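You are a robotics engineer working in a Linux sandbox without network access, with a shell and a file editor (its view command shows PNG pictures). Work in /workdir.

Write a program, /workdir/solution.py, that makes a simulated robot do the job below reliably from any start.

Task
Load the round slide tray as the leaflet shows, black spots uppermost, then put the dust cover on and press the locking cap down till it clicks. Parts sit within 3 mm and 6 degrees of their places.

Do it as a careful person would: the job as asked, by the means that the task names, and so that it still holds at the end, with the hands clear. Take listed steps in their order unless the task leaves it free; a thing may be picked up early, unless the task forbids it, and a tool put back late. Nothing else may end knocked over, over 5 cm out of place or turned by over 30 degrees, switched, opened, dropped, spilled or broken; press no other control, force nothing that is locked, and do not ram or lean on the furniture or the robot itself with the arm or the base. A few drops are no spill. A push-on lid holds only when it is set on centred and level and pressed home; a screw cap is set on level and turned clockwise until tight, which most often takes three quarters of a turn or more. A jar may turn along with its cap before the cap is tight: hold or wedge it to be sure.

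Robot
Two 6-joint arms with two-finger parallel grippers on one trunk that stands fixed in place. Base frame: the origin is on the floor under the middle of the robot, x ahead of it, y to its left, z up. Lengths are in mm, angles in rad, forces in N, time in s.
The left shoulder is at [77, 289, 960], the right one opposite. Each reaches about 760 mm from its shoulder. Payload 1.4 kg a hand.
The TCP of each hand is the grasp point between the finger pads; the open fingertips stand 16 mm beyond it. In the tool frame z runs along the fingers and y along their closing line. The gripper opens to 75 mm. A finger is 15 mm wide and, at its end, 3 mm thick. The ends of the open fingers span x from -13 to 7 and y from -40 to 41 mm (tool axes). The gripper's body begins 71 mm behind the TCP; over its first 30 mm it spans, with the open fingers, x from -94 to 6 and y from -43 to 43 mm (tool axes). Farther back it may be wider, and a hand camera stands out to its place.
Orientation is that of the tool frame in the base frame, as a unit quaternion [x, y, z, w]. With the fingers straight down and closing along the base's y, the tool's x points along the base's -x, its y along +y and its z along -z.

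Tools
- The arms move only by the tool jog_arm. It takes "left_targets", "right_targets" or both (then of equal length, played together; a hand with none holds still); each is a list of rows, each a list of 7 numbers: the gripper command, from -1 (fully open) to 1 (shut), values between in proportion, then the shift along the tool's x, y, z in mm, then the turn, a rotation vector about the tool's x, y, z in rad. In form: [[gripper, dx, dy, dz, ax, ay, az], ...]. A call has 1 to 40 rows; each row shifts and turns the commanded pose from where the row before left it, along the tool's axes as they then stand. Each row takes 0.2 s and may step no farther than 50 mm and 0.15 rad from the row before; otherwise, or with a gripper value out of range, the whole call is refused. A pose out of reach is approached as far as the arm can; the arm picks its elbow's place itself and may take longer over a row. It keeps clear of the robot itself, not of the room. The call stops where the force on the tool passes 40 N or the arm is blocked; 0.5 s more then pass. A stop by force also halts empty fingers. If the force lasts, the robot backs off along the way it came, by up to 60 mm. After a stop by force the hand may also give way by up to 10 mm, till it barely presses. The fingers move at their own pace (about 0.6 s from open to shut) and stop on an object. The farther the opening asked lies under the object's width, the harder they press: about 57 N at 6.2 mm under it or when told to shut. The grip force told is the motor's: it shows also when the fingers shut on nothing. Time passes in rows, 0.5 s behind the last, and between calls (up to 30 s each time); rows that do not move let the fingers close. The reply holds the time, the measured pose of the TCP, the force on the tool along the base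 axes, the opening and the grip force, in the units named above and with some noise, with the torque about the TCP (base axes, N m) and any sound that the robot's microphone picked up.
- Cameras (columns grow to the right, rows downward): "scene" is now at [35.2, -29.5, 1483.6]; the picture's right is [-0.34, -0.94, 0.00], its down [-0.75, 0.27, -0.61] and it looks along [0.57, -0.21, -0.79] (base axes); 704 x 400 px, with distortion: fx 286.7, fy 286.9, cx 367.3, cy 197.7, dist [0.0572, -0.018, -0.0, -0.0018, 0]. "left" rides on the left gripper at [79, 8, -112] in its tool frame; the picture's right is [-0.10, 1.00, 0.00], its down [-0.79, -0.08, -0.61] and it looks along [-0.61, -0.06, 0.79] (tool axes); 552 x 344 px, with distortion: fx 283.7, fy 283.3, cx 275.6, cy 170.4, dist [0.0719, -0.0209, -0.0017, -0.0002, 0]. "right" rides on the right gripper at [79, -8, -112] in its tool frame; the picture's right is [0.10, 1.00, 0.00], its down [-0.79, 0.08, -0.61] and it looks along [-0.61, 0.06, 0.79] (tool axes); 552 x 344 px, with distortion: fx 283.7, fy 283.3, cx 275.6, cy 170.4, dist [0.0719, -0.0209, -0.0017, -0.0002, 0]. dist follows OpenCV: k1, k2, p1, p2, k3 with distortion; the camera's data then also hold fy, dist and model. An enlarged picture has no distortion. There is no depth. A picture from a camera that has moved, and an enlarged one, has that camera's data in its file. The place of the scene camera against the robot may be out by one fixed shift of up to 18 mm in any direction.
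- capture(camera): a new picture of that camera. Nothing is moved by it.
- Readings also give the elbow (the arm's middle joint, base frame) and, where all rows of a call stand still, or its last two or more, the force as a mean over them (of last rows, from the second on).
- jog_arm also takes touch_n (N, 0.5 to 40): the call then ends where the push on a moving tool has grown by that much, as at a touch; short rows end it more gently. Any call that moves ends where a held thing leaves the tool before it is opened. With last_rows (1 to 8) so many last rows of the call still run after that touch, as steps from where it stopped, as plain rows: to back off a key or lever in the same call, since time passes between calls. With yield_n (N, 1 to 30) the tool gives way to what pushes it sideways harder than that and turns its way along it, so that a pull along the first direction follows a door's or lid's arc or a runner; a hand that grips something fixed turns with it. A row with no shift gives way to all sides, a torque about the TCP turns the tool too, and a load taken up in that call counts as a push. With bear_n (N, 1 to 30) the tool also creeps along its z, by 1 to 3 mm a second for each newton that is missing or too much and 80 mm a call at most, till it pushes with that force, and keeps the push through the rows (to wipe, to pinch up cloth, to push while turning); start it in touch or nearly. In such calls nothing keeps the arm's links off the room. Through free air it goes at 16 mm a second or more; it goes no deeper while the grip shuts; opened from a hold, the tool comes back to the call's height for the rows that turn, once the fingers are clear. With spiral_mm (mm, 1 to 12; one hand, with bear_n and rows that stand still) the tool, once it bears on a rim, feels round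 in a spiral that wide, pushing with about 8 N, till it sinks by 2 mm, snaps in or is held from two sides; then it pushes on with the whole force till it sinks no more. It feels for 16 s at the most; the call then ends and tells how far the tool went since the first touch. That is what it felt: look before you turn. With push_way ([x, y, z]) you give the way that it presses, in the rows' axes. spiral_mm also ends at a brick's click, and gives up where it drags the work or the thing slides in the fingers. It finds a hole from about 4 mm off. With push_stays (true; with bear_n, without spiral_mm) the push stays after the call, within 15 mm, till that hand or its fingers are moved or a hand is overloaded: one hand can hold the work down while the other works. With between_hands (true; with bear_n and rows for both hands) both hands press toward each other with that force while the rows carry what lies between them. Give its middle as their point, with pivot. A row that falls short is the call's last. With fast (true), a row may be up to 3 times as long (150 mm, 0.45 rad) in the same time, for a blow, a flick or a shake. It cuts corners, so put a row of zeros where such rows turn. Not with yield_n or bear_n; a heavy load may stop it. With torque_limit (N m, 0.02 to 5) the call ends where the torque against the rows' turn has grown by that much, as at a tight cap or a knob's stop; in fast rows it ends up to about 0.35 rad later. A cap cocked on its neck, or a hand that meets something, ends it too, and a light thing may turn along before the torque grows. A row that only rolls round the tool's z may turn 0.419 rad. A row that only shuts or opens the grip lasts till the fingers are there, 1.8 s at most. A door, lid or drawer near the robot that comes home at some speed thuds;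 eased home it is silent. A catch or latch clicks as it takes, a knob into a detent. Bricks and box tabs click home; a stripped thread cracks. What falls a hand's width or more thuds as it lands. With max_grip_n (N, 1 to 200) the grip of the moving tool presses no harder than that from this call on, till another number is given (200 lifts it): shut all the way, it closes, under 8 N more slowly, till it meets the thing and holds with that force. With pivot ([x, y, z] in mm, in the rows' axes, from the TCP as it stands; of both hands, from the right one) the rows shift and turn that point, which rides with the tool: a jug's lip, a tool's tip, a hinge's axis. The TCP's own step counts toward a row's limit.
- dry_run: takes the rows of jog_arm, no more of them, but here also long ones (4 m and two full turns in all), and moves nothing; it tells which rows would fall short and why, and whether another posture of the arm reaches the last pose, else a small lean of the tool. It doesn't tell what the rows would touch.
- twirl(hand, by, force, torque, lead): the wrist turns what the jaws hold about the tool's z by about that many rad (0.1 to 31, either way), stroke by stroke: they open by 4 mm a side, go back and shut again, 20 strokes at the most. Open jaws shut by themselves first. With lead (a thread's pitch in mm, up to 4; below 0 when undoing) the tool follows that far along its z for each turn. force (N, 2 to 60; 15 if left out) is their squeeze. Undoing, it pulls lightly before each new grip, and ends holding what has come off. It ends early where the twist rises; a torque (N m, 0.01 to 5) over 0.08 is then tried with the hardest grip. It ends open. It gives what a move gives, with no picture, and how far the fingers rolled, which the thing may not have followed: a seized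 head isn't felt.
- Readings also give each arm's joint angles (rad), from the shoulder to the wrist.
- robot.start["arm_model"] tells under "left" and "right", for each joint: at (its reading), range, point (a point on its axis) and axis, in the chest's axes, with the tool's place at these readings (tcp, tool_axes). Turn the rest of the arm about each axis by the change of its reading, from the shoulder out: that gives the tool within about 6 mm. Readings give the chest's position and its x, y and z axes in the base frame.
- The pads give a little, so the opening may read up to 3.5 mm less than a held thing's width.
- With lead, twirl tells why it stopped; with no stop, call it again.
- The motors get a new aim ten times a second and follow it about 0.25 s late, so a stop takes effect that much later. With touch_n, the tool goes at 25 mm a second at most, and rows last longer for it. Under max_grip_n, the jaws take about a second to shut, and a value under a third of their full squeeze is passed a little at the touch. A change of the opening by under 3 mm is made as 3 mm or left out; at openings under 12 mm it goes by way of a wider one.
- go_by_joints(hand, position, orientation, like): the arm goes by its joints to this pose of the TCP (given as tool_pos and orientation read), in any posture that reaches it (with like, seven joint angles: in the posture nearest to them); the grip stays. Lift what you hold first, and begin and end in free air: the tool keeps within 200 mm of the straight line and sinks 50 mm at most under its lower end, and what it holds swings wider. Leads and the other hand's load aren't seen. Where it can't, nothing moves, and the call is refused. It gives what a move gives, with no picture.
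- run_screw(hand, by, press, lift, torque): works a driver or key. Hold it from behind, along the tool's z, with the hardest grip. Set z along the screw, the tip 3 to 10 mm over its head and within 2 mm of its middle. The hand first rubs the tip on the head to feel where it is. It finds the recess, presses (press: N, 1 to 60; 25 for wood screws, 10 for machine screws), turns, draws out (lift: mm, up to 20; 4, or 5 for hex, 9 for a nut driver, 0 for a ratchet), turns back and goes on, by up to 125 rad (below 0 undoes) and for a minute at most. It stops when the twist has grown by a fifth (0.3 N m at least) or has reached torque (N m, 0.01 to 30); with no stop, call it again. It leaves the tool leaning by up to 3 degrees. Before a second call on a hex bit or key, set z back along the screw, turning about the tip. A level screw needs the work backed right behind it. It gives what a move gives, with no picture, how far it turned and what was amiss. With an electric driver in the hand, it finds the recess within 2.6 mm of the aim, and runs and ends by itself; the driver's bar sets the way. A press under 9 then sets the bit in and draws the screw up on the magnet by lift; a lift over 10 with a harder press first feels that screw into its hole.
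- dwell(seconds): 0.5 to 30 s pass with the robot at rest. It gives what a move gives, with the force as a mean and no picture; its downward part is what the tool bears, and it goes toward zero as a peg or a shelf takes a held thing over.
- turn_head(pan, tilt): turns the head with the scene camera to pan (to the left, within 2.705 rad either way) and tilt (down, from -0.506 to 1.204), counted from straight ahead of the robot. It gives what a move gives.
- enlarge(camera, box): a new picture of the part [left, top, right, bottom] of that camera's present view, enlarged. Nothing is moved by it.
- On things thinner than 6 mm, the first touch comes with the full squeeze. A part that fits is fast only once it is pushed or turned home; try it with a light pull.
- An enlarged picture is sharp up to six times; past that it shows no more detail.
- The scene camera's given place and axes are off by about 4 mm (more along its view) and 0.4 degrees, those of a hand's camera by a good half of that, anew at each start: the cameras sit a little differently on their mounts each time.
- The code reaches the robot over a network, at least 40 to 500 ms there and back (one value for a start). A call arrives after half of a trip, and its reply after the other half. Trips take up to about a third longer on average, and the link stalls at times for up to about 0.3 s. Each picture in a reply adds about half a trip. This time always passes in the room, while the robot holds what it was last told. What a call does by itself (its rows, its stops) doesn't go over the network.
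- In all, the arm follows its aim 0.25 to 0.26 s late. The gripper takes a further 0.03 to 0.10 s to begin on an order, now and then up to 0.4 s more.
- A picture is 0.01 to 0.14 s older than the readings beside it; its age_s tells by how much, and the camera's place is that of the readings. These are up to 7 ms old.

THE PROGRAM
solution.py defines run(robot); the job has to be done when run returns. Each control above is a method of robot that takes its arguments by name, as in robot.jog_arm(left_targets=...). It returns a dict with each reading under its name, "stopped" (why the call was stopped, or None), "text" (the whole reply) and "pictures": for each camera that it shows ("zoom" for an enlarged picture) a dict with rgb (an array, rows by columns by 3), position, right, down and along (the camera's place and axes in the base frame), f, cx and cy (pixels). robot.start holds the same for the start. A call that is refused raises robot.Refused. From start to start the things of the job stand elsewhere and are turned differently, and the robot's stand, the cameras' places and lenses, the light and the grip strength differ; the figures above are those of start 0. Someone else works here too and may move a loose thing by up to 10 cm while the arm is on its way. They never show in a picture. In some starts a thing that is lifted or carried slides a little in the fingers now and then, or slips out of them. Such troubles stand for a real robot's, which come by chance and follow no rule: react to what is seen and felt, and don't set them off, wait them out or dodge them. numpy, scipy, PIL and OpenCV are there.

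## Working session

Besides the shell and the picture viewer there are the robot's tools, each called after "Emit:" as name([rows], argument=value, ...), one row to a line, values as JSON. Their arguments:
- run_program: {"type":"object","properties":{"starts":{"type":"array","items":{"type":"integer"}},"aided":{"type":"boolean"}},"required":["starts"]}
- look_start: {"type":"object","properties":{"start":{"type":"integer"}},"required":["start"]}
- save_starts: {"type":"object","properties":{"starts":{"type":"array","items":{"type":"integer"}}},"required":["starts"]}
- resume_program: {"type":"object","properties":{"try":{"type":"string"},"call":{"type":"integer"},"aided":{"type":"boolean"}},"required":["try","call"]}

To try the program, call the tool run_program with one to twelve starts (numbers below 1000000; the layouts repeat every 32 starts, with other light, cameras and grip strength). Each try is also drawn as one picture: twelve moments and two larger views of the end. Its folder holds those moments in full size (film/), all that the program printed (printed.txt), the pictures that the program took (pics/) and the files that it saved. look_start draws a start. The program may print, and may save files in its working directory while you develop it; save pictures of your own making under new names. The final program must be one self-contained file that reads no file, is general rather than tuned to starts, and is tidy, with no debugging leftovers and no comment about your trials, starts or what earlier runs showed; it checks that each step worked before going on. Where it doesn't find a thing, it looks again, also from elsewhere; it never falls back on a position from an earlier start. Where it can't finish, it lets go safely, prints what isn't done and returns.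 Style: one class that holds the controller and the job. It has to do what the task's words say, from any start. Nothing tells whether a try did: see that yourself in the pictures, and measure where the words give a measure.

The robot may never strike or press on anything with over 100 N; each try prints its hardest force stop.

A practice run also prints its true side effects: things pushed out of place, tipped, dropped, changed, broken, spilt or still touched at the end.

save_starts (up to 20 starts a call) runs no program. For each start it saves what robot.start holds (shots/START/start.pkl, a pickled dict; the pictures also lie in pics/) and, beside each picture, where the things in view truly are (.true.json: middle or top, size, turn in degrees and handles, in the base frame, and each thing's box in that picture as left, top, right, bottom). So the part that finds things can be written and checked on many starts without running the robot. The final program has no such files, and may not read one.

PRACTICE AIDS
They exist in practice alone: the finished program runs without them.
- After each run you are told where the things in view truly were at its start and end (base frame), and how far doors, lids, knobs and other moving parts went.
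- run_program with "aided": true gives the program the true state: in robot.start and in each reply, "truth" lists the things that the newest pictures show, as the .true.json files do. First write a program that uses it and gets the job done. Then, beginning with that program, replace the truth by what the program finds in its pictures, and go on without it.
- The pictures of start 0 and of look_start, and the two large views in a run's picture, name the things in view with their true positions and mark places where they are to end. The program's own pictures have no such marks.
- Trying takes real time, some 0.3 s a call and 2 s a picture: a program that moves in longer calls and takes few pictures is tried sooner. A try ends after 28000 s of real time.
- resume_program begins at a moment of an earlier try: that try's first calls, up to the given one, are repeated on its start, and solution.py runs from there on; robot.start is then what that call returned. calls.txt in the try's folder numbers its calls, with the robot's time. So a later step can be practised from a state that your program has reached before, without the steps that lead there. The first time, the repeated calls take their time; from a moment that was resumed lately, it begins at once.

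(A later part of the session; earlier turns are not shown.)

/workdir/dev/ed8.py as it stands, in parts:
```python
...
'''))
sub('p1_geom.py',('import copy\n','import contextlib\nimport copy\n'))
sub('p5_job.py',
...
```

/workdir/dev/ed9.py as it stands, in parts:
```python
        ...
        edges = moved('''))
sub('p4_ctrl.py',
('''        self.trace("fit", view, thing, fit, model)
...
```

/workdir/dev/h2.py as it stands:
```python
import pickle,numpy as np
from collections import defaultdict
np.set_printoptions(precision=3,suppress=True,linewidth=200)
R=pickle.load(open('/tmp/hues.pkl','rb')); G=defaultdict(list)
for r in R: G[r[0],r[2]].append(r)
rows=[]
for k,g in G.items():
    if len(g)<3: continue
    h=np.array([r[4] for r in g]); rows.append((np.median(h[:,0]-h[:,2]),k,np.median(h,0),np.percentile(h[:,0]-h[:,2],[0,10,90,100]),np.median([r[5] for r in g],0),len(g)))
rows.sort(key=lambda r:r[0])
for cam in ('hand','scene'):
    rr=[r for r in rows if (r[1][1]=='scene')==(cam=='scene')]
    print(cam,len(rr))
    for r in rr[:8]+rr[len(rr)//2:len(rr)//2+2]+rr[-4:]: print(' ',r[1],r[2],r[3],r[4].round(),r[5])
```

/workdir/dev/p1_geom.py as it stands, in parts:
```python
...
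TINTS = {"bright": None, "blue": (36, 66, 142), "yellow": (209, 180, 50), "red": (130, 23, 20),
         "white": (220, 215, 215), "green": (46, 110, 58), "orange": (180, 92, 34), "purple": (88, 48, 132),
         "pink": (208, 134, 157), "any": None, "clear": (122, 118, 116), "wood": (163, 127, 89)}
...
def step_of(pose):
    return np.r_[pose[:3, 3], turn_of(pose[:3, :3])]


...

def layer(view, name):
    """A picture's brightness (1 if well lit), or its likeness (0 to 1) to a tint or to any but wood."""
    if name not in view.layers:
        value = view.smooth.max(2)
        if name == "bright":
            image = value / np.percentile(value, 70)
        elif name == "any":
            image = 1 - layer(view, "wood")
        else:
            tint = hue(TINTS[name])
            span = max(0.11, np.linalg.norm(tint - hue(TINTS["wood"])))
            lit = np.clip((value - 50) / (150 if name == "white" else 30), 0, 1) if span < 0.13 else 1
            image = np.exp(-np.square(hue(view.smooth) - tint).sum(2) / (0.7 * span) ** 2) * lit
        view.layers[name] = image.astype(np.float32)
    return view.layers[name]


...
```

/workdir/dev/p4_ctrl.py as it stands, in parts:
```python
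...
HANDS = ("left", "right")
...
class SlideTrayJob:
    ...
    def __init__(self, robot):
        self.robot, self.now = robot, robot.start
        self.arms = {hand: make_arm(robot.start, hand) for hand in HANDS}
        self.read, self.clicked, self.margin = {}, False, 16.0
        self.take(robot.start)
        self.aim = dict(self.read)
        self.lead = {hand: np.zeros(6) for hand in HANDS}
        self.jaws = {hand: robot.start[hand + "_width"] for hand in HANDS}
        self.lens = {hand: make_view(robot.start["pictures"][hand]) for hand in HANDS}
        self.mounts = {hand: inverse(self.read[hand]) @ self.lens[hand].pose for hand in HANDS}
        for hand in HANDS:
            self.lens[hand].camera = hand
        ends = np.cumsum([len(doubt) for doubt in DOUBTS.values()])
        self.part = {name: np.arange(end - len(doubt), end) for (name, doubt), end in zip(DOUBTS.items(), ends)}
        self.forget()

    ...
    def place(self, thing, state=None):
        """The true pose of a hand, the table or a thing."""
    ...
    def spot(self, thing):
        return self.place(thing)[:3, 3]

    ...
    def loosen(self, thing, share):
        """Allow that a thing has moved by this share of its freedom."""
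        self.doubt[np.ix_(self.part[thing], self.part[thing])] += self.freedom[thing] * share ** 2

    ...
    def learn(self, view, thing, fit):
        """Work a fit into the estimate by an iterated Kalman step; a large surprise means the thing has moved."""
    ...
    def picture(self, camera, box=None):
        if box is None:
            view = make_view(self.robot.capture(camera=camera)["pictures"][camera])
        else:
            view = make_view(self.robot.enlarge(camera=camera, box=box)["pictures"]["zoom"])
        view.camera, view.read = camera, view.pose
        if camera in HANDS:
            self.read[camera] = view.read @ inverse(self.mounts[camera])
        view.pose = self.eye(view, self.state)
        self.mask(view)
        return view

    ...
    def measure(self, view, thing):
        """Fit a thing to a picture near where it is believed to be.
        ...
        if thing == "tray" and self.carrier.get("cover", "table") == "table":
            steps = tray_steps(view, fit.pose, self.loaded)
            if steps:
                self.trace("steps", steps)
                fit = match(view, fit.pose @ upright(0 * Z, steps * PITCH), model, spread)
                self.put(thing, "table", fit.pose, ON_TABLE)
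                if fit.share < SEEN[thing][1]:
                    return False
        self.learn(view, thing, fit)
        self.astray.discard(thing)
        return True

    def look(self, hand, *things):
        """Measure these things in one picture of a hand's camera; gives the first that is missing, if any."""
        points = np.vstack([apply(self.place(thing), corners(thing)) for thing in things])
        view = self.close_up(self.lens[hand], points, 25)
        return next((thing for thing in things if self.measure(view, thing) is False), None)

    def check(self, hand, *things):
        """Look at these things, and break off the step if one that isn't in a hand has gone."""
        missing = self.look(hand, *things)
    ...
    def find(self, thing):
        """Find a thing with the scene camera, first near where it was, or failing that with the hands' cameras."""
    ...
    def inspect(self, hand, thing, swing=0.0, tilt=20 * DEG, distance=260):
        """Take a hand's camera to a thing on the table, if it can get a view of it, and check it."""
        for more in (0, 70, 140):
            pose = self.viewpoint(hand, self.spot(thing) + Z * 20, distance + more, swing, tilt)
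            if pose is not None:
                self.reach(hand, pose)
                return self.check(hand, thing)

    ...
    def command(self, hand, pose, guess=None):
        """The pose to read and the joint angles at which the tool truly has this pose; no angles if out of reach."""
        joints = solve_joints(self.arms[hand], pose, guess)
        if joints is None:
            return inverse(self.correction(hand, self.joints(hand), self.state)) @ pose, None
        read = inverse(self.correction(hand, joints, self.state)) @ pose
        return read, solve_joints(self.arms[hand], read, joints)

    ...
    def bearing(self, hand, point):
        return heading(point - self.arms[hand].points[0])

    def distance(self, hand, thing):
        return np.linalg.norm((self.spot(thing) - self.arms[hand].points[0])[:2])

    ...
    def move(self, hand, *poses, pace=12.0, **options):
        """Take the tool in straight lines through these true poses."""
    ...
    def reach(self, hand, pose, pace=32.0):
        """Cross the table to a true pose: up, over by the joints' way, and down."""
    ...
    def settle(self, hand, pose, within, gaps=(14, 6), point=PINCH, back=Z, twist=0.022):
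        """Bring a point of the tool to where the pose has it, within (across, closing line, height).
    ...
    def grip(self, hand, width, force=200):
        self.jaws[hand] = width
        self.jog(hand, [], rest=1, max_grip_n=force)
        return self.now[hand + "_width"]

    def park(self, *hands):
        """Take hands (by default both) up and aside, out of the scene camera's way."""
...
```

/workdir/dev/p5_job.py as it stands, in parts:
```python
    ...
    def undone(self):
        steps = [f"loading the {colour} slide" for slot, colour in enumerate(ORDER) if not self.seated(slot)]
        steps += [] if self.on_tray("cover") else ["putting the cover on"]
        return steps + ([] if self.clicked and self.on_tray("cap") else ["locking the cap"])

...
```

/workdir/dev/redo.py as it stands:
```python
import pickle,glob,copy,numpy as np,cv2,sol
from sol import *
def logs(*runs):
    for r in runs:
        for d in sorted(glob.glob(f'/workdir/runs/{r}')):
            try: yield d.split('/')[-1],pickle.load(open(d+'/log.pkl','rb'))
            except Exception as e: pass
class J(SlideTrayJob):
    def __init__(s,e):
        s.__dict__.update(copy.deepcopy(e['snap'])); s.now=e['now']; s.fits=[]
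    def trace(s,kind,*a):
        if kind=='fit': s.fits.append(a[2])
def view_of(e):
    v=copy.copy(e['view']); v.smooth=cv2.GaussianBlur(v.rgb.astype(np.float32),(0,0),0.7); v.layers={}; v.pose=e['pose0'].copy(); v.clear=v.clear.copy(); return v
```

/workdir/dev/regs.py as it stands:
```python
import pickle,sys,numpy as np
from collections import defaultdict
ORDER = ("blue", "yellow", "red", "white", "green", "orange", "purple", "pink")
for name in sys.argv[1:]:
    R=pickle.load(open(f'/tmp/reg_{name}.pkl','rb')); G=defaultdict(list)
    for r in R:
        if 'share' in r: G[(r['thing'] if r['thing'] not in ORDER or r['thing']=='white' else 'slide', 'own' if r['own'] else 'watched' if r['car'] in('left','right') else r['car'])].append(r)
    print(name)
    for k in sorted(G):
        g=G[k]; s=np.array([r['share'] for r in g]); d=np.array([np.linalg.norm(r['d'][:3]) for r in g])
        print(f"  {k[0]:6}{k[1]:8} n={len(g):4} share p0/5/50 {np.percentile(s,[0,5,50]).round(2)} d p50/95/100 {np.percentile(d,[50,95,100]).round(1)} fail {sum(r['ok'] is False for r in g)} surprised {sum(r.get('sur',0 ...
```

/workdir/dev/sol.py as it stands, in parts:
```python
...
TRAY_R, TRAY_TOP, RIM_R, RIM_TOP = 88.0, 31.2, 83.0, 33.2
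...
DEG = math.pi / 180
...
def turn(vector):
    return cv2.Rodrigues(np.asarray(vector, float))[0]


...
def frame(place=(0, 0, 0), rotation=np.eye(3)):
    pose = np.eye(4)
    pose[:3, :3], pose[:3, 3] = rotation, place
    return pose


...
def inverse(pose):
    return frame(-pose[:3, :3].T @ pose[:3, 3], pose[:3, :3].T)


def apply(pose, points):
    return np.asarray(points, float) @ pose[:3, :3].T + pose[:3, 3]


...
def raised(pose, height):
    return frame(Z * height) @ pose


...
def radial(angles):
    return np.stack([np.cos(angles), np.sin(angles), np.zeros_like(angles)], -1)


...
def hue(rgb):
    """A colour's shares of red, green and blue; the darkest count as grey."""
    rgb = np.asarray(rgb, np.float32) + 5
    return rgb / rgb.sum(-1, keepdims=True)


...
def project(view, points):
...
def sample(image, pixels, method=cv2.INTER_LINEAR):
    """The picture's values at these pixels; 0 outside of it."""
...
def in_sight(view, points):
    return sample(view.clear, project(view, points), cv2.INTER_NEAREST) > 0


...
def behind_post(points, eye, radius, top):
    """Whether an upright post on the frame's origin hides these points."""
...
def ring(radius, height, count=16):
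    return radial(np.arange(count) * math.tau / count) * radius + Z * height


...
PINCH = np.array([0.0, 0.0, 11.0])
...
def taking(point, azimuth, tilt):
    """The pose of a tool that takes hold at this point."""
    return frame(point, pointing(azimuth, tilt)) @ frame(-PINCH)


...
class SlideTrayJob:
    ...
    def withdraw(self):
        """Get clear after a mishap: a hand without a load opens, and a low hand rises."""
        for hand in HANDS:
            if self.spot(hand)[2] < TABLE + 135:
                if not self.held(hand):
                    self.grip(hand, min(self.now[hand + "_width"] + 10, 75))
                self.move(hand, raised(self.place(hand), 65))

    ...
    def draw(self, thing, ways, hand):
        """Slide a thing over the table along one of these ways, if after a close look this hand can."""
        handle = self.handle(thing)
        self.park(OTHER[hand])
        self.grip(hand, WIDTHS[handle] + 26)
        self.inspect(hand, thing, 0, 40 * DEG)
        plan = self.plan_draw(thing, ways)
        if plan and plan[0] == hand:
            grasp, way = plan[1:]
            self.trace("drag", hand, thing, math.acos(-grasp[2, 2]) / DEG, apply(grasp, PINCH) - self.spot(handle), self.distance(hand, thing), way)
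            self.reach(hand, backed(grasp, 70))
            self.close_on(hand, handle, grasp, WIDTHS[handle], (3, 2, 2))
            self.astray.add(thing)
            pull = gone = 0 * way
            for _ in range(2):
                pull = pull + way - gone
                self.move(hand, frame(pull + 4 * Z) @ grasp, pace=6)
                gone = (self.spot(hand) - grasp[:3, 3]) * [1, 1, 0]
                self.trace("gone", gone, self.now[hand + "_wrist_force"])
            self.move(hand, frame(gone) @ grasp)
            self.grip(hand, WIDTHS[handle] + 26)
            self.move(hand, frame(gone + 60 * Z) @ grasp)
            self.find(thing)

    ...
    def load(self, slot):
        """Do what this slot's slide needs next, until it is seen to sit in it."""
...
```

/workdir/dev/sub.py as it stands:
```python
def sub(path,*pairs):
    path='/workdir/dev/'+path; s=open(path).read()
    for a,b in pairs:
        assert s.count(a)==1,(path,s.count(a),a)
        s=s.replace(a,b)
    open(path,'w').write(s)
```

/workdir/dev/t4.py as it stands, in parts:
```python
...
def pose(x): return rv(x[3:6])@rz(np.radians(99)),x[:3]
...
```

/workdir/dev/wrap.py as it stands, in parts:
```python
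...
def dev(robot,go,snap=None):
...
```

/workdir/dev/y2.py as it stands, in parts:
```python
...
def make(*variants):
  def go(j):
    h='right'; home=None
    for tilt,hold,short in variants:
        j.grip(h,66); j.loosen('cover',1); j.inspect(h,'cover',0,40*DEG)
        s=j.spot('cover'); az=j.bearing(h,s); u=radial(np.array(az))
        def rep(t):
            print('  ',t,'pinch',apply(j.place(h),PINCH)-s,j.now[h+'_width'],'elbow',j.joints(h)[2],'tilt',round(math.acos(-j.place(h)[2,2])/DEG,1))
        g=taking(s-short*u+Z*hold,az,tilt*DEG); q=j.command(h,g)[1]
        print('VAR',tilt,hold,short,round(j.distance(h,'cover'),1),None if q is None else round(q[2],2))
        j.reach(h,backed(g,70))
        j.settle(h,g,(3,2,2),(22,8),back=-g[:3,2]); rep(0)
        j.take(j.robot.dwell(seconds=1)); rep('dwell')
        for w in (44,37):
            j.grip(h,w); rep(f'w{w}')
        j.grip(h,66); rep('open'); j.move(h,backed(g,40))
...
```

```bash
cd /workdir/dev; cat > h1.py <<'EOF'
import os
os.environ['OMP_NUM_THREADS']='1'; os.environ['OPENBLAS_NUM_THREADS']='1'
from redo import *
from multiprocessing import Pool
cv2.setNumThreads(1)
def one(d):
    out=[]
    try: L=pickle.load(open(d+'/log.pkl','rb'))
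    except Exception: return out
    for i,e in enumerate(L):
        try:
            j=J(L[min(i+1,len(L)-1)]); v=view_of(e)
            if 'tray' not in e['tag'] or 'tray' not in j.carrier: continue
            g=apply(j.place('tray'),np.vstack([ring(r,0,48) for r in (105,115,125)]))
            g=g[in_sight(v,g)]
            g=g[~behind_post(apply(inverse(j.place('tray')),g),apply(inverse(j.place('tray')),v.pose[:3,3]),TRAY_R+4,RIM_TOP+3)]
            if len(g)<15: continue
            c=sample(v.smooth,project(v,g))
            out.append((d.split('/')[-1],i,v.camera,e['tag'],np.median(hue(c),0),np.median(c,0),len(g),v.smooth.reshape(-1,3).mean(0)))
        except Exception as ex: pass
    return out
if __name__=='__main__':
    ds=[d for r in ('02[3-9]_*','03*','04*','05[0-2]*','064*') for d in sorted(glob.glob(f'/workdir/runs/{r}'))]
    with Pool(2) as p: R=sum(p.map(one,ds,1),[])
    pickle.dump(R,open('/tmp/hues.pkl','wb')); print(len(R))
EOF
time python3 h1.py; sed -i 's/len(g)<3/len(g)<2/' h2.py; python3 h2.py; python3 - <<'EOF'
import pickle,numpy as np
np.set_printoptions(precision=3,suppress=True,linewidth=200)
R=pickle.load(open('/tmp/hues.pkl','rb'))
for r in R:
    if r[0]=='052_start160' and r[1]<60 or r[0]=='064_start192' and r[1]<12: print(r[0],r[1],r[2],r[4],r[5].round(),r[6],r[7].round())
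EOF
```

```text
5176
hand 179
  ('041_start99', 'right') [0.345 0.331 0.325] [0.002 0.002 0.11  0.166] [148. 137. 137.] 5
  ('064_start192', 'right') [0.348 0.349 0.303] [0.042 0.043 0.051 0.053] [152. 154. 133.] 3
  ('035_start39', 'right') [0.37  0.347 0.283] [-0.07  -0.06   0.098  0.107] [162. 155. 126.] 39
  ('040_start104', 'left') [0.386 0.343 0.27 ] [0.096 0.101 0.127 0.13 ] [162. 144. 111.] 30
  ('038_start34', 'right') [0.391 0.336 0.272] [-0.019  0.106  0.126  0.127] [167. 144. 116.] 23
  ('024_start3', 'right') [0.39  0.342 0.267] [0.109 0.112 0.128 0.137] [165. 142. 109.] 35
  ('026_start3', 'right') [0.391 0.341 0.267] [-0.033 -0.018  0.128  0.137] [160. 141. 109.] 35
  ('052_start163', 'right') [0.392 0.339 0.268] [-0.032 -0.017  0.135  0.143] [171. 153. 120.] 36
  ('032_start12', 'left') [0.418 0.334 0.247] [0.163 0.167 0.184 0.19 ] [178. 140. 102.] 33
  ('038_start33', 'right') [0.416 0.34  0.244] [0.164 0.165 0.18  0.199] [166. 134.  95.] 40
  ('024_start15', 'left') [0.448 0.33  0.223] [0.212 0.22  0.229 0.235] [164. 120.  78.] 11
  ('032_start15', 'left') [0.448 0.33  0.222] [0.185 0.207 0.234 0.241] [167. 121.  80.] 35
  ('034_start15', 'left') [0.448 0.33  0.222] [0.216 0.218 0.227 0.228] [163. 120.  79.] 3
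  ('064_start224', 'left') [0.461 0.323 0.217] [0.236 0.237 0.251 0.253] [150. 103.  67.] 3
scene 78
  ('064_start262', 'scene') [0.393 0.339 0.268] [0.124 0.124 0.125 0.125] [156. 135. 106.] 2
  ('040_start104', 'scene') [0.392 0.34  0.268] [0.122 0.123 0.125 0.125] [153. 132. 102.] 3
  ('026_start3', 'scene') [0.401 0.34  0.26 ] [0.141 0.141 0.141 0.141] [165. 140. 105.] 2
  ('038_start34', 'scene') [0.403 0.335 0.262] [0.135 0.137 0.141 0.142] [151. 125.  97.] 4
  ('051_start52', 'scene') [0.403 0.339 0.258] [0.144 0.144 0.147 0.147] [139. 116.  87.] 2
  ('037_start65', 'scene') [0.403 0.34  0.256] [0.137 0.139 0.148 0.148] [173. 144. 109.] 3
  ('037_start78', 'scene') [0.406 0.337 0.257] [0.147 0.148 0.149 0.15 ] [125. 102.  77.] 2
  ('040_start111', 'scene') [0.407 0.337 0.256] [0.151 0.151 0.152 0.152] [151. 125.  93.] 2
  ('035_start39', 'scene') [0.423 0.336 0.241] [0.181 0.181 0.182 0.182] [158. 124.  88.] 2
  ('051_start55', 'scene') [0.422 0.338 0.24 ] [0.181 0.182 0.182 0.182] [179. 142.  99.] 2
  ('029_start15', 'scene') [0.439 0.331 0.23 ] [0.209 0.209 0.21  0.21 ] [147. 109.  75.] 2
  ('034_start15', 'scene') [0.439 0.331 0.23 ] [0.21 0.21 0.21 0.21] [147. 109.  75.] 2
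  ('051_start82', 'scene') [0.441 0.334 0.226] [0.214 0.214 0.215 0.215] [115.  86.  56.] 2
  ('064_start294', 'scene') [0.446 0.326 0.228] [0.218 0.218 0.219 0.219] [147. 106.  73.] 2
052_start160 1 scene [0.426 0.336 0.237] [146. 114.  79.] 106 [133. 112.  89.]
052_start160 2 left [0.427 0.335 0.237] [124.  95.  67.] 33 [98. 88. 79.]
052_start160 3 left [0.43  0.335 0.237] [127.  98.  68.] 39 [103.  92.  83.]
052_start160 4 left [0.436 0.335 0.23 ] [117.  88.  59.] 39 [101.  89.  78.]
052_start160 5 right [0.42  0.338 0.241] [164. 132.  90.] 33 [116. 105.  93.]
052_start160 6 right [0.421 0.339 0.24 ] [184. 148. 104.] 35 [126. 112.  99.]
052_start160 7 right [0.424 0.337 0.239] [183. 144. 101.] 33 [132. 116. 100.]
052_start160 9 scene [0.426 0.336 0.237] [147. 116.  80.] 107 [135. 115.  93.]
052_start160 18 right [0.422 0.339 0.239] [191. 153. 107.] 22 [146. 133. 119.]
052_start160 19 left [0.429 0.335 0.236] [138. 107.  75.] 43 [110.  96.  82.]
052_start160 20 right [0.423 0.339 0.239] [188. 150. 104.] 36 [138. 123. 108.]
052_start160 21 right [0.421 0.339 0.241] [183. 147. 103.] 52 [131. 114.  97.]
052_start160 22 right [0.419 0.339 0.241] [204. 163. 114.] 54 [146. 129. 112.]
052_start160 23 left [0.428 0.336 0.239] [121.  92.  64.] 45 [105.  92.  78.]
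052_start160 26 right [0.422 0.339 0.239] [189. 153. 109.] 21 [140. 125. 108.]
052_start160 27 left [0.424 0.336 0.24 ] [131. 102.  73.] 50 [88. 75. 61.]
052_start160 28 right [0.421 0.339 0.242] [193. 155. 107.] 35 [130. 115.  98.]
052_start160 29 right [0.419 0.338 0.241] [183. 147. 104.] 50 [122. 106.  89.]
052_start160 30 right [0.421 0.338 0.241] [185. 147. 103.] 48 [132. 116.  98.]
052_start160 31 left [0.427 0.335 0.239] [130. 100.  71.] 51 [89. 76. 63.]
052_start160 35 left [0.433 0.335 0.232] [122.  93.  63.] 93 [90. 73. 56.]
052_start160 36 right [0.433 0.335 0.232] [148. 113.  77.] 27 [128. 115. 102.]
052_start160 37 right [0.427 0.336 0.238] [153. 119.  82.] 51 [109.  95.  82.]
052_start160 38 right [0.431 0.335 0.235] [159. 123.  85.] 50 [129. 114. 100.]
052_start160 39 left [0.43  0.336 0.235] [127.  99.  69.] 93 [100.  82.  66.]
052_start160 41 right [0.421 0.339 0.24 ] [192. 153. 107.] 34 [144. 130. 116.]
052_start160 46 scene [0.426 0.337 0.237] [150. 117.  80.] 107 [134. 113.  90.]
052_start160 49 right [0.425 0.338 0.237] [182. 143.  99.] 24 [143. 126. 108.]
052_start160 50 left [0.427 0.337 0.238] [134. 104.  70.] 55 [92. 80. 68.]
052_start160 51 right [0.422 0.339 0.241] [194. 154. 106.] 36 [134. 117.  98.]
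052_start160 52 right [0.421 0.338 0.241] [189. 150. 106.] 52 [128. 108.  89.]
052_start160 53 right [0.424 0.338 0.238] [175. 137.  95.] 54 [125. 108.  90.]
052_start160 54 left [0.426 0.336 0.238] [137. 107.  74.] 56 [97. 85. 72.]
052_start160 56 right [0.421 0.339 0.241] [183. 148. 103.] 33 [136. 123. 109.]
052_start160 59 right [0.42  0.339 0.241] [187. 150. 107.] 23 [136. 122. 105.]
064_start192 1 scene [0.414 0.336 0.25 ] [170. 138. 101.] 107 [151. 129. 108.]
064_start192 2 left [0.41  0.336 0.254] [171. 139. 104.] 30 [128. 119. 113.]
064_start192 3 left [0.413 0.334 0.254] [146. 116.  86.] 39 [122. 113. 107.]
064_start192 4 left [0.419 0.335 0.249] [146. 114.  84.] 38 [124. 113. 104.]
064_start192 5 right [0.347 0.349 0.305] [154. 154. 134.] 33 [112. 125. 133.]
064_start192 6 right [0.348 0.349 0.303] [152. 154. 133.] 35 [107. 118. 125.]
064_start192 7 right [0.352 0.349 0.299] [140. 139. 117.] 34 [100. 110. 115.]
064_start192 9 scene [0.414 0.335 0.251] [167. 135. 100.] 107 [154. 133. 114.]
real	0m16.149s
user	0m28.558s
sys	0m1.885s
```

```bash
cd /workdir/dev; cp p1_geom.py p1_geom.bak9; cp p4_ctrl.py p4_ctrl.bak10; cp p5_job.py p5_job.bak10; cat > ed10.py <<'EOF'
from sub import sub
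sub('p1_geom.py',('''def layer(view, name):''','''def white_balance(colours):
    """The gains that give the warmer half of these colours the tint of the table's wood."""
    if len(colours) < 20:
        return 1.0
    hues = hue(colours)
    warmth = hues[:, 0] - hues[:, 2]
    return np.clip(hue(TINTS["wood"]) / np.median(hues[warmth >= np.median(warmth)], axis=0), 0.6, 1.5)


def layer(view, name):'''))
sub('p4_ctrl.py',('''        self.read, self.clicked, self.margin = {}, False, 16.0
''','''        self.read, self.clicked, self.margin = {}, False, 16.0
        self.wood = {camera: [] for camera in (*HANDS, "scene")}
'''),('''        view.camera, view.read = camera, view.pose
''','''        view.camera, view.read = camera, view.pose
        view.smooth *= white_balance(self.wood[camera])
'''),('''        self.learn(view, thing, fit)
        self.astray.discard(thing)
        return True
''','''        self.learn(view, thing, fit)
        self.astray.discard(thing)
        if thing == "tray" and len(self.wood[view.camera]) < 200:
            self.sample_wood(view)
        return True

    def sample_wood(self, view):
        """Note the colours of the table round the tray, by which a camera's colour cast is undone."""
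        eye, points = apply(inverse(self.place("tray")), view.pose[:3, 3]), ring(115, 0, 144)
        points = apply(self.place("tray"), points[~behind_post(points, eye, TRAY_R + 4, RIM_TOP + 3)])
        self.wood[view.camera].extend(sample(view.rgb, project(view, points))[in_sight(view, points)])
'''))
EOF
python3 ed10.py; sh build.sh
cat > reg2.py <<'EOF'
import sys,os
os.environ['OMP_NUM_THREADS']='1'; os.environ['OPENBLAS_NUM_THREADS']='1'
from redo import *
from multiprocessing import Pool
cv2.setNumThreads(1)
class K(J):
    def trace(s,kind,*a):
        if kind=='fit': s.cur.update(n=a[2].agree,share=a[2].share,d=step_of(inverse(s.place(a[1]))@a[2].pose))
        if kind=='surprise': s.cur.setdefault('sur',a[1])
def one(arg):
    d,mode,only=arg; out=[]
    try: L=pickle.load(open(d+'/log.pkl','rb'))
    except Exception: return out
    wood={c:[] for c in ('left','right','scene')}
    for i,e in enumerate(L):
        things=e['tag'].split()[1:]
        if not things: continue
        j=K(e); v=view_of(e); j.wood=wood
        need='tray' in things and len(wood[v.camera])<200
        if not need and only and not set(things)&set(only): continue
        if mode!='raw':
            g=white_balance(wood[v.camera])
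            if mode=='bright' and len(wood[v.camera])>=20: g=g*np.sum(TINTS['wood'])/np.median(np.sum(wood[v.camera],1))
            v.smooth*=g
        if any(t not in j.carrier or t in j.astray and j.carrier[t]=='table' for t in things) or len(set(things))<len(things) or v.camera=='scene': continue
        for t in things:
            j.cur=dict(run=d.split('/')[-1],i=i,thing=t,cam=v.camera,car=j.carrier[t],own=j.carrier[t]==v.camera,gain=white_balance(wood[v.camera]))
            try: j.cur['ok']=j.measure(v,t); out.append(j.cur)
            except AttributeError as ex: pass
    return out
if __name__=='__main__':
    ds=[d for r in sys.argv[2].split(',') for d in sorted(glob.glob(f'/workdir/runs/{r}'))]
    with Pool(2) as p: R=sum(p.map(one,[(d,sys.argv[1],sys.argv[3:]) for d in ds],1),[])
    pickle.dump(R,open(f'/tmp/reg_{sys.argv[1]}.pkl','wb')); print(len(R))
EOF
S='035_*,037_*,040_*,051_*,052_*,064_*'
time python3 reg2.py raw $S; python3 reg2.py wb $S; python3 regs.py raw wb
```

```text
5681
Still running in the background as job /tmp/bash_jobs.1000/59dceadc1fec (pid 15105).
real	5m24.133s
user	10m29.585s
sys	0m7.525s
```

```bash
cd /workdir/dev; cat > y3.py <<'EOF'
from wrap import *
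def make(*variants):
  def go(j):
    h='right'; j.verbose=False
    if not hasattr(j,'wood'): j.wood={c:[] for c in ('left','right','scene')}
    j.park('left'); j.grip(h,0); j.inspect(h,'cover',0,40*DEG)
    for tilt,r,depth,back,dt,pull in variants:
        s=j.spot('cover'); az=j.bearing(h,s); u=radial(np.array(az)); point=s-r*u+Z*27
        pose=taking(point,az,tilt*DEG); q=j.command(h,pose)[1]
        out=[f'VAR tilt {tilt} r {r} depth {depth} back {back} dt {dt} pull {pull} dist {j.distance(h,"cover"):.0f} elbow {None if q is None else round(q[2],2)}']
        def rep(t):
            d=apply(j.place(h),PINCH)-point; f=np.array(j.now[h+'_wrist_force'])
            out.append(f"   {t} u {d@u:.1f} z {d[2]:.1f} Fu {f@u:.1f} Fz {f[2]:.1f} tilt {math.acos(-j.place(h)[2,2])/DEG:.0f}")
        try:
            j.reach(h,raised(pose,40)); j.settle(h,pose,(3,3,2),(12,)); rep('set')
            pressed=taking(point-depth*Z-back*u,az,(tilt-dt)*DEG)
            j.move(h,pressed,pace=6); rep('down')
            for k in (0.5,1):
                j.move(h,frame(k*pull*u)@pressed,pace=6); rep('pull')
            here=(apply(j.place(h),PINCH)-point)*[1,1,0]
            j.move(h,frame(here)@pose,pace=8); rep('eased')
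            j.move(h,frame(here+50*Z)@pose); j.loosen('cover',1); j.astray.add('cover'); j.find('cover'); j.inspect(h,'cover',0,40*DEG)
            out.append(f'   MOVED {(j.spot("cover")-s)@u:.1f} aside {(j.spot("cover")-s)@np.cross(Z,u):.1f}')
        except InterruptedError as e: out.append(str(e)); j.withdraw()
        print('\n'.join('@'+o for o in out))
  return go
EOF
cat > /workdir/solution.py <<'EOF'
import sys,glob; sys.path.insert(0,'/workdir/dev')
from wrap import *
import y3
def run(robot): dev(robot,y3.make((48,68,30,10,4,-35),(48,68,50,18,8,-35),(45,68,65,22,10,-45)),'/workdir/runs/055_start987654/snap_287_cover.pkl')
EOF
sleep 120; cat /tmp/bash_jobs.1000/59dceadc1fec/stdout
```

```text
5681
5681
raw
  cap   own      n=  77 share p0/5/50 [0.73 0.76 0.9 ] d p50/95/100 [0.9 2.  2.6] fail 0 surprised 0 weak+surprised 0
  cap   table    n=  76 share p0/5/50 [0.   0.92 0.98] d p50/95/100 [1.1 3.3 4.2] fail 1 surprised 0 weak+surprised 0
  cap   tray     n=  74 share p0/5/50 [0.79 0.9  1.  ] d p50/95/100 [0.5 1.2 1.4] fail 0 surprised 0 weak+surprised 0
  cap   watched  n=  31 share p0/5/50 [0.83 0.89 0.96] d p50/95/100 [1.2 3.1 3.7] fail 0 surprised 0 weak+surprised 0
  cover own      n=  76 share p0/5/50 [0.25 0.38 0.58] d p50/95/100 [0.6 1.8 6.9] fail 15 surprised 1 weak+surprised 1
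  cover table    n= 102 share p0/5/50 [0.   0.64 0.98] d p50/95/100 [ 3.   7.4 80.1] fail 5 surprised 1 weak+surprised 0
  cover tray     n=  74 share p0/5/50 [0.33 0.64 0.95] d p50/95/100 [ 0.8  1.9 21.2] fail 2 surprised 2 weak+surprised 0
  cover watched  n=  38 share p0/5/50 [0.51 0.57 0.74] d p50/95/100 [1.2 1.8 2.3] fail 0 surprised 0 weak+surprised 0
  rack  table    n= 600 share p0/5/50 [0.8  0.82 0.91] d p50/95/100 [1.2 3.8 5.9] fail 0 surprised 4 weak+surprised 0
  slide own      n= 523 share p0/5/50 [0.65 0.79 1.  ] d p50/95/100 [0.4 1.3 3.5] fail 0 surprised 1 weak+surprised 1
  slide rack     n= 263 share p0/5/50 [0.88 0.94 1.  ] d p50/95/100 [0.5 1.  3. ] fail 0 surprised 2 weak+surprised 0
  slide tray     n= 516 share p0/5/50 [0.53 0.77 0.94] d p50/95/100 [0.6 1.7 2.8] fail 0 surprised 0 weak+surprised 0
  slide watched  n= 260 share p0/5/50 [0.75 0.86 0.94] d p50/95/100 [1.  2.  3.2] fail 0 surprised 0 weak+surprised 0
  tray  table    n=2748 share p0/5/50 [0.15 0.74 0.87] d p50/95/100 [ 1.1  4.1 67.9] fail 6 surprised 14 weak+surprised 5
  white own      n=  76 share p0/5/50 [0.83 0.94 1.  ] d p50/95/100 [0.5 1.2 1.9] fail 0 surprised 0 weak+surprised 0
  white rack     n=  37 share p0/5/50 [0.82 0.87 1.  ] d p50/95/100 [0.8 1.9 2.1] fail 0 surprised 0 weak+surprised 0
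  white tray     n=  72 share p0/5/50 [0.77 0.89 1.  ] d p50/95/100 [0.6 1.2 1.8] fail 0 surprised 0 weak+surprised 0
  white watched  n=  37 share p0/5/50 [0.75 0.78 0.96] d p50/95/100 [1.4 2.6 3. ] fail 0 surprised 0 weak+surprised 0
wb
  cap   own      n=  77 share p0/5/50 [0.71 0.75 0.9 ] d p50/95/100 [0.8 2.  2.5] fail 0 surprised 0 weak+surprised 0
  cap   table    n=  76 share p0/5/50 [0.   0.92 0.99] d p50/95/100 [1.1 3.3 4.2] fail 1 surprised 0 weak+surprised 0
  cap   tray     n=  74 share p0/5/50 [0.79 0.9  1.  ] d p50/95/100 [0.6 1.2 1.4] fail 0 surprised 0 weak+surprised 0
  cap   watched  n=  31 share p0/5/50 [0.83 0.89 0.96] d p50/95/100 [1.3 3.  3.8] fail 0 surprised 0 weak+surprised 0
  cover own      n=  76 share p0/5/50 [0.27 0.4  0.6 ] d p50/95/100 [0.5 1.8 4.7] fail 11 surprised 0 weak+surprised 0
  cover table    n= 102 share p0/5/50 [0.65 0.79 0.98] d p50/95/100 [ 3.   6.1 63.4] fail 0 surprised 1 weak+surprised 0
  cover tray     n=  74 share p0/5/50 [0.42 0.63 0.95] d p50/95/100 [ 0.7  1.4 20.7] fail 1 surprised 1 weak+surprised 0
  cover watched  n=  38 share p0/5/50 [0.51 0.6  0.72] d p50/95/100 [1.2 1.9 2.3] fail 0 surprised 0 weak+surprised 0
  rack  table    n= 600 share p0/5/50 [0.8  0.82 0.91] d p50/95/100 [1.2 3.8 5.9] fail 0 surprised 4 weak+surprised 0
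  slide own      n= 523 share p0/5/50 [0.65 0.79 1.  ] d p50/95/100 [0.4 1.3 3.5] fail 0 surprised 1 weak+surprised 1
  slide rack     n= 263 share p0/5/50 [0.88 0.94 1.  ] d p50/95/100 [0.5 1.  3. ] fail 0 surprised 2 weak+surprised 0
  slide tray     n= 516 share p0/5/50 [0.43 0.78 0.94] d p50/95/100 [0.6 1.5 2.9] fail 1 surprised 0 weak+surprised 0
  slide watched  n= 260 share p0/5/50 [0.75 0.86 0.94] d p50/95/100 [1.  2.  3.2] fail 0 surprised 0 weak+surprised 0
  tray  table    n=2748 share p0/5/50 [0.15 0.75 0.87] d p50/95/100 [ 1.1  4.1 67.9] fail 6 surprised 14 weak+surprised 4
  white own      n=  76 share p0/5/50 [0.83 0.91 1.  ] d p50/95/100 [0.5 1.2 1.9] fail 0 surprised 0 weak+surprised 0
  white rack     n=  37 share p0/5/50 [0.82 0.87 1.  ] d p50/95/100 [0.7 2.  2.1] fail 0 surprised 0 weak+surprised 0
  white tray     n=  72 share p0/5/50 [0.77 0.87 1.  ] d p50/95/100 [0.6 1.2 1.8] fail 0 surprised 0 weak+surprised 0
  white watched  n=  37 share p0/5/50 [0.71 0.78 0.96] d p50/95/100 [1.4 2.6 3. ] fail 0 surprised 0 weak+surprised 0
```

Emit:
resume_program(try="055_start987654", call=287)

```text
start 987654: the program ran to its end; ended at 556 s after 43 calls; force stops 0; side effects: talk cover is still touched; picture: runs/066_start987654/film.png
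truly, at the start (base frame, mm): round slide tray middle [620.0, -76.0, 784.0], turned -60.0 degrees; blue slide middle [453.0, 91.0, 771.0], turned -50.0 degrees; yellow slide middle [383.0, 174.0, 771.0], turned -50.0 degrees; red slide middle [499.0, 36.0, 771.0], turned -50.0 degrees; white slide middle [336.0, 229.0, 771.0], turned -50.0 degrees; green slide middle [406.0, 146.0, 771.0], turned -50.0 degrees; orange slide middle [476.0, 64.0, 771.0], turned -50.0 degrees; purple slide middle [360.0, 201.0, 771.0], turned -50.0 degrees; pink slide middle [429.0, 119.0, 771.0], turned -50.0 degrees; dust cover middle [795.0, -302.0, 757.0], turned 2.0 degrees; locking cap middle [538.0, -207.0, 750.0], turned -89.0 degrees; slide sorter middle [418.0, 133.0, 751.0], turned -50.0 degrees; slide leaflet middle [555.0, 335.0, 873.0], turned -42.0 degrees; front cover middle [74.0, 470.0, 756.0], turned -45.0 degrees
truly, at the end (base frame, mm): round slide tray middle [620.0, -81.0, 784.0], turned 99.0 degrees; blue slide middle [675.0, -72.0, 771.0], turned 99.0 degrees; yellow slide middle [672.0, -101.0, 771.0], turned 68.0 degrees; red slide middle [655.0, -125.0, 771.0], turned 39.0 degrees; white slide middle [628.0, -137.0, 771.0], turned 9.0 degrees; green slide middle [600.0, -134.0, 771.0], turned -21.0 degrees; orange slide middle [576.0, -117.0, 771.0], turned -51.0 degrees; purple slide middle [564.0, -90.0, 771.0], turned -81.0 degrees; pink slide middle [566.0, -61.0, 771.0], turned -111.0 degrees; dust cover middle [798.0, -301.0, 757.0], turned 2.0 degrees; locking cap middle [538.0, -207.0, 750.0], turned -89.0 degrees; blue ticket pad middle [136.0, 532.0, 758.0], turned -45.0 degrees; type leaflet middle [927.0, -27.0, 873.0], turned 135.0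 degrees; box leaflet middle [149.0, 750.0, 873.0], turned 135.0 degrees; ribbed board middle [14.0, 530.0, 747.0], turned -45.0 degrees
^^^^^^^^^^^^^^^^^^^^^^^^^^^^^^^^
  File "/workdir/dev/sol.py", line 1168, in move
    self.jog(hand, way, **options)
    ~~~~~~~~^^^^^^^^^^^^^^^^^^^^^^
  File "/workdir/dev/sol.py", line 1159, in jog
    raise InterruptedError(f"the {hand} arm fell short")
InterruptedError: the right arm fell short
```

```bash
cd /workdir; cut -c1-260 runs/066_start987654/trace.txt | grep -v "^    settle" | tail -70; cat runs/066_start987654/calls.txt | tail -45 | cut -c1-150
```

```text
#0 right cover n=61 share=0.74 [-4.5 -1.7 -0.9] [-0.2  0.2  4.3]
[299] t=499.8 find cover
#2 scene cover n=87 share=0.93 [-6.7  1.4  0.2] [ 0.1  0.1 -0.9]
#3 right cover n=70 share=0.80 [-3.1 -0.2 -0.9] [-0.3  0.2 -4.8]
@VAR tilt 48 r 68 depth 30 back 10 dt 4 pull -35 dist 737 elbow 0.8
@   set u 0.1 z 0.3 Fu -2.9 Fz -0.2 tilt 48
@   down u 7.8 z -1.4 Fu -0.4 Fz 3.6 tilt 49
@   pull u -4.2 z -1.4 Fu 2.9 Fz 3.9 tilt 50
@   pull u -20.5 z -1.5 Fu 2.7 Fz 2.9 tilt 50
@   eased u -20.8 z 0.1 Fu -1.4 Fz 0.6 tilt 48
@   MOVED 1.1 aside 0.5
[307] t=516.7 realigned right 4.81
[315] t=531.8 find cover
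#5 scene cover n=87 share=0.93 [-4.9  5.   0.2] [0.  0.  0.3]
#6 right cover n=66 share=0.77 [-2.6 -0.8 -0.9] [-0.3  0.2 -4.5]
@VAR tilt 48 r 68 depth 50 back 18 dt 8 pull -35 dist 739 elbow 0.8
@   set u 2.3 z 0.6 Fu 3.5 Fz -0.4 tilt 48
@   down u 15.2 z -2.0 Fu -0.9 Fz 6.2 tilt 49
@   pull u 3.3 z -2.3 Fu 2.0 Fz 4.6 tilt 50
@   pull u -12.1 z -2.1 Fu 1.4 Fz 5.1 tilt 50
@   eased u -9.3 z 0.0 Fu -2.2 Fz 0.9 tilt 48
@   MOVED 0.6 aside -0.6
   TEXT 325 right hand out of reach, approached as far as the arm can: row 9 (row 9: the arm is stretched; short by 6.0 mm and 0.017 rad)
[325] STOPPED None
   TEXT 327 right hand out of reach, approached as far as the arm can: row 3 (row 3: the arm is stretched; short by 14.0 mm and 0.0 rad)
[327] STOPPED None
Traceback (most recent call last):
  File "/workdir/dev/y3.py", line 17, in go
    j.move(h,pressed,pace=6); rep('down')
    ~~~~~~^^^^^^^^^^^^^^^^^^
  File "/workdir/dev/sol.py", line 1168, in move
    self.jog(hand, way, **options)
    ~~~~~~~~^^^^^^^^^^^^^^^^^^^^^^
  File "/workdir/dev/sol.py", line 1159, in jog
    raise InterruptedError(f"the {hand} arm fell short")
InterruptedError: the right arm fell short

During handling of the above exception, another exception occurred:

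Traceback (most recent call last):
  File "/workdir/dev/wrap.py", line 64, in dev
    go(j)
    ~~^^^
  File "/workdir/dev/y3.py", line 24, in go
    except InterruptedError as e: out.append(str(e)); j.withdraw()
                                                      ~~~~~~~~~~^^
  File "/workdir/dev/sol.py", line 1249, in withdraw
    self.move(hand, raised(self.place(hand), 65))
    ~~~~~~~~~^^^^^^^^^^^^^^^^^^^^^^^^^^^^^^^^^^^^
  File "/workdir/dev/sol.py", line 1168, in move
    self.jog(hand, way, **options)
    ~~~~~~~~^^^^^^^^^^^^^^^^^^^^^^
  File "/workdir/dev/sol.py", line 1159, in jog
    raise InterruptedError(f"the {hand} arm fell short")
InterruptedError: the right arm fell short
left off [-0.7 -0.4  0.2 -1.  -2.3 -0.8] gain% [-0.5  0.1 -0.1  0.2  0.1 -0.3] foot [ 0.8 -2.   0.2] mount [ 0.5 -0.3  2.4] [0.1 0.1 0.1]
right off [ 0.7 -0.4 -0.2 -0.6  2.1 -0.7] gain% [ 0.   0.5  0.5  0.4 -0.4 -0.2] foot [-2.6 -4.5  0.4] mount [-0.4 -2.2 -3.6] [-0.1 -0.1 -0.3]
scene [10.   7.5 -4.7] table [-0.4]
cpu 2.910625435 clock 555.4 calls 330 pics 10
286 471.9 s capture
287 472.3 s enlarge
288 478.2 s jog_arm
289 479.3 s jog_arm
290 483.5 s jog_arm
291 483.7 s enlarge
292 487.1 s jog_arm
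293 488.6 s jog_arm
294 489.9 s jog_arm
295 492.2 s jog_arm
296 493.9 s jog_arm
297 495.6 s jog_arm
298 497.7 s jog_arm
299 499.8 s jog_arm
300 505.3 s jog_arm
301 506.5 s turn_head
302 506.7 s capture
303 507.1 s enlarge
304 512.3 s jog_arm
305 512.5 s enlarge
306 515.8 s jog_arm
307 516.7 s go_by_joints
308 518.3 s jog_arm
309 519.6 s jog_arm
310 520.7 s jog_arm
311 523.6 s jog_arm
312 525.3 s jog_arm
313 527.0 s jog_arm
314 529.7 s jog_arm
315 531.8 s jog_arm
316 537.4 s jog_arm
317 538.5 s turn_head
318 538.7 s capture
319 539.1 s enlarge
320 544.3 s jog_arm
321 544.6 s enlarge
322 547.4 s jog_arm
323 548.9 s jog_arm
324 550.2 s jog_arm
325 553.0 s jog_arm
326 554.1 s jog_arm
327 555.4 s jog_arm
328 555.6 s capture
329 555.9 s capture
330 556.2 s capture
```

View /workdir/runs/066_start987654/film.png

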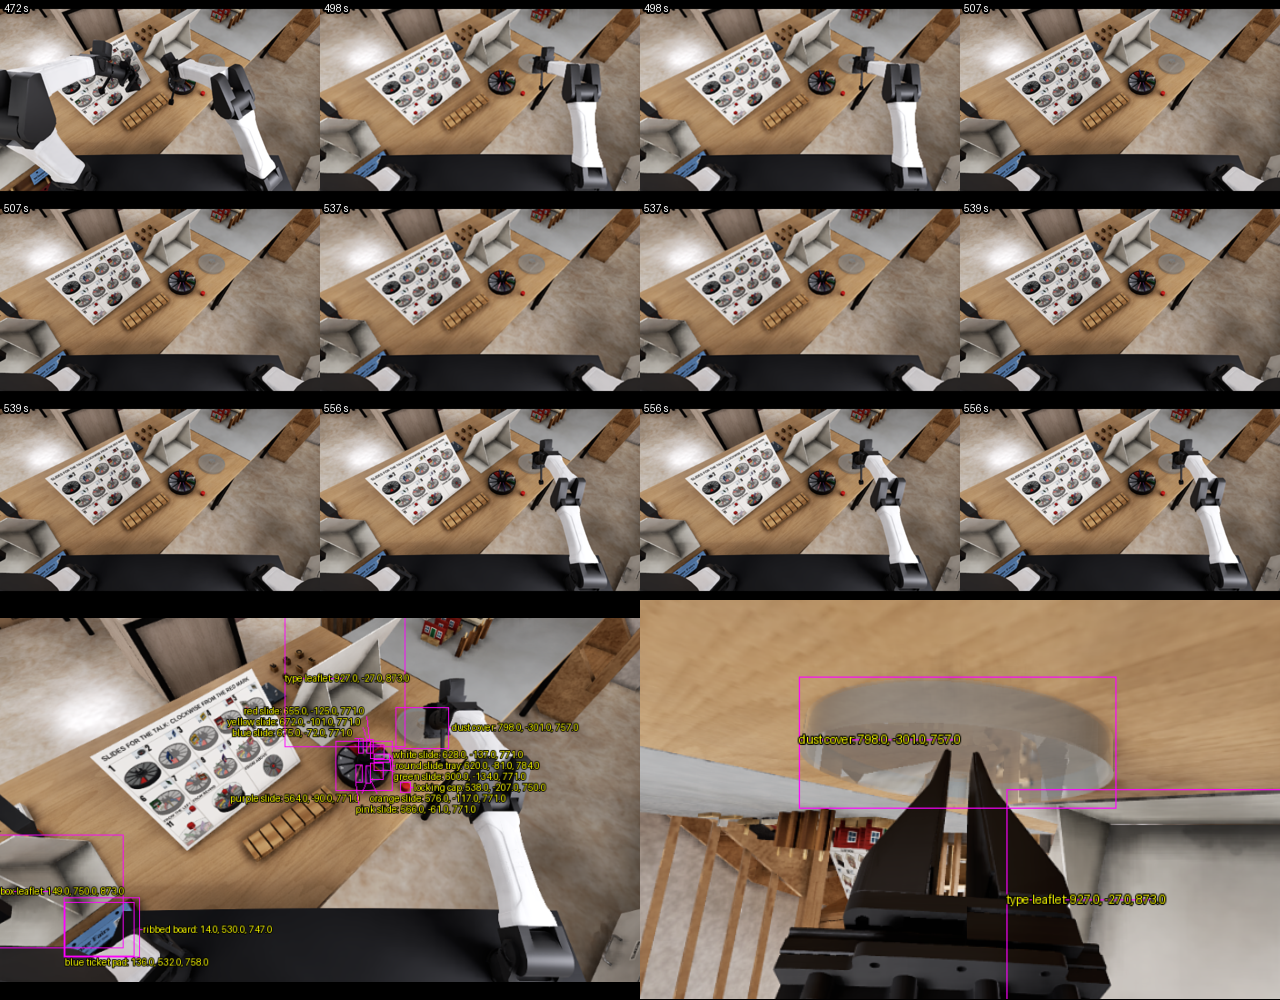

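```bash
cd /workdir/dev; python3 - <<'EOF'
s=open('y3.py').read()
s=s.replace("for tilt,r,depth,back,dt,pull in variants:","for tilt,r,depth,back,dt,pull,roll in variants:\n        R=frame(PINCH)@frame(rotation=turn(Z*roll*DEG))@frame(-PINCH)")
s=s.replace("pose=taking(point,az,tilt*DEG);","pose=taking(point,az,tilt*DEG)@R;").replace("az,(tilt-dt)*DEG)","az,(tilt-dt)*DEG)@R").replace("pull {pull} dist","pull {pull} roll {roll} dist")
s=s.replace("j.loosen('cover',1); j.astray.add('cover'); j.find('cover'); j.inspect","j.loosen('cover',1); j.inspect")
open('y3.py','w').write(s)
EOF
cat > /workdir/solution.py <<'EOF'
import sys,glob; sys.path.insert(0,'/workdir/dev')
from wrap import *
import y3
def run(robot): dev(robot,y3.make((50,66,75,45,12,-35,0),(50,66,55,33,9,-35,-90),(50,66,100,62,17,-35,0),(50,66,90,55,15,-35,-90),(50,66,140,88,24,-35,0)),'/workdir/runs/055_start987654/snap_287_cover.pkl')
EOF
```

```text
(no output)
```

Emit:
resume_program(try="055_start987654", call=287)

```text
start 987654: the program ran to its end; ended at 581 s after 49 calls; force stops 0; side effects: none; picture: runs/067_start987654/film.png
truly, at the start (base frame, mm): round slide tray middle [620.0, -76.0, 784.0], turned -60.0 degrees; blue slide middle [453.0, 91.0, 771.0], turned -50.0 degrees; yellow slide middle [383.0, 174.0, 771.0], turned -50.0 degrees; red slide middle [499.0, 36.0, 771.0], turned -50.0 degrees; white slide middle [336.0, 229.0, 771.0], turned -50.0 degrees; green slide middle [406.0, 146.0, 771.0], turned -50.0 degrees; orange slide middle [476.0, 64.0, 771.0], turned -50.0 degrees; purple slide middle [360.0, 201.0, 771.0], turned -50.0 degrees; pink slide middle [429.0, 119.0, 771.0], turned -50.0 degrees; dust cover middle [795.0, -302.0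, 757.0], turned 2.0 degrees; locking cap middle [538.0, -207.0, 750.0], turned -89.0 degrees; slide sorter middle [418.0, 133.0, 751.0], turned -50.0 degrees; slide leaflet middle [555.0, 335.0, 873.0], turned -42.0 degrees; front cover middle [74.0, 470.0, 756.0], turned -45.0 degrees
truly, at the end (base frame, mm): round slide tray middle [620.0, -81.0, 784.0], turned 99.0 degrees; blue slide middle [675.0, -72.0, 771.0], turned 99.0 degrees; yellow slide middle [672.0, -101.0, 771.0], turned 68.0 degrees; red slide middle [655.0, -125.0, 771.0], turned 39.0 degrees; white slide middle [628.0, -137.0, 771.0], turned 9.0 degrees; green slide middle [600.0, -134.0, 771.0], turned -21.0 degrees; orange slide middle [576.0, -117.0, 771.0], turned -51.0 degrees; purple slide middle [564.0, -90.0, 771.0], turned -81.0 degrees; pink slide middle [566.0, -61.0, 771.0], turned -111.0 degrees; dust cover middle [776.0, -303.0, 757.0], turned 2.0 degrees; locking cap middle [538.0, -207.0, 750.0], turned -89.0 degrees; blue ticket pad middle [136.0, 532.0, 758.0], turned -45.0 degrees; type leaflet middle [927.0, -27.0, 873.0], turned 135.0 degrees; box leaflet middle [149.0, 750.0, 873.0], turned 135.0 degrees; ribbed board middle [14.0, 530.0, 747.0], turned -45.0 degrees
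```

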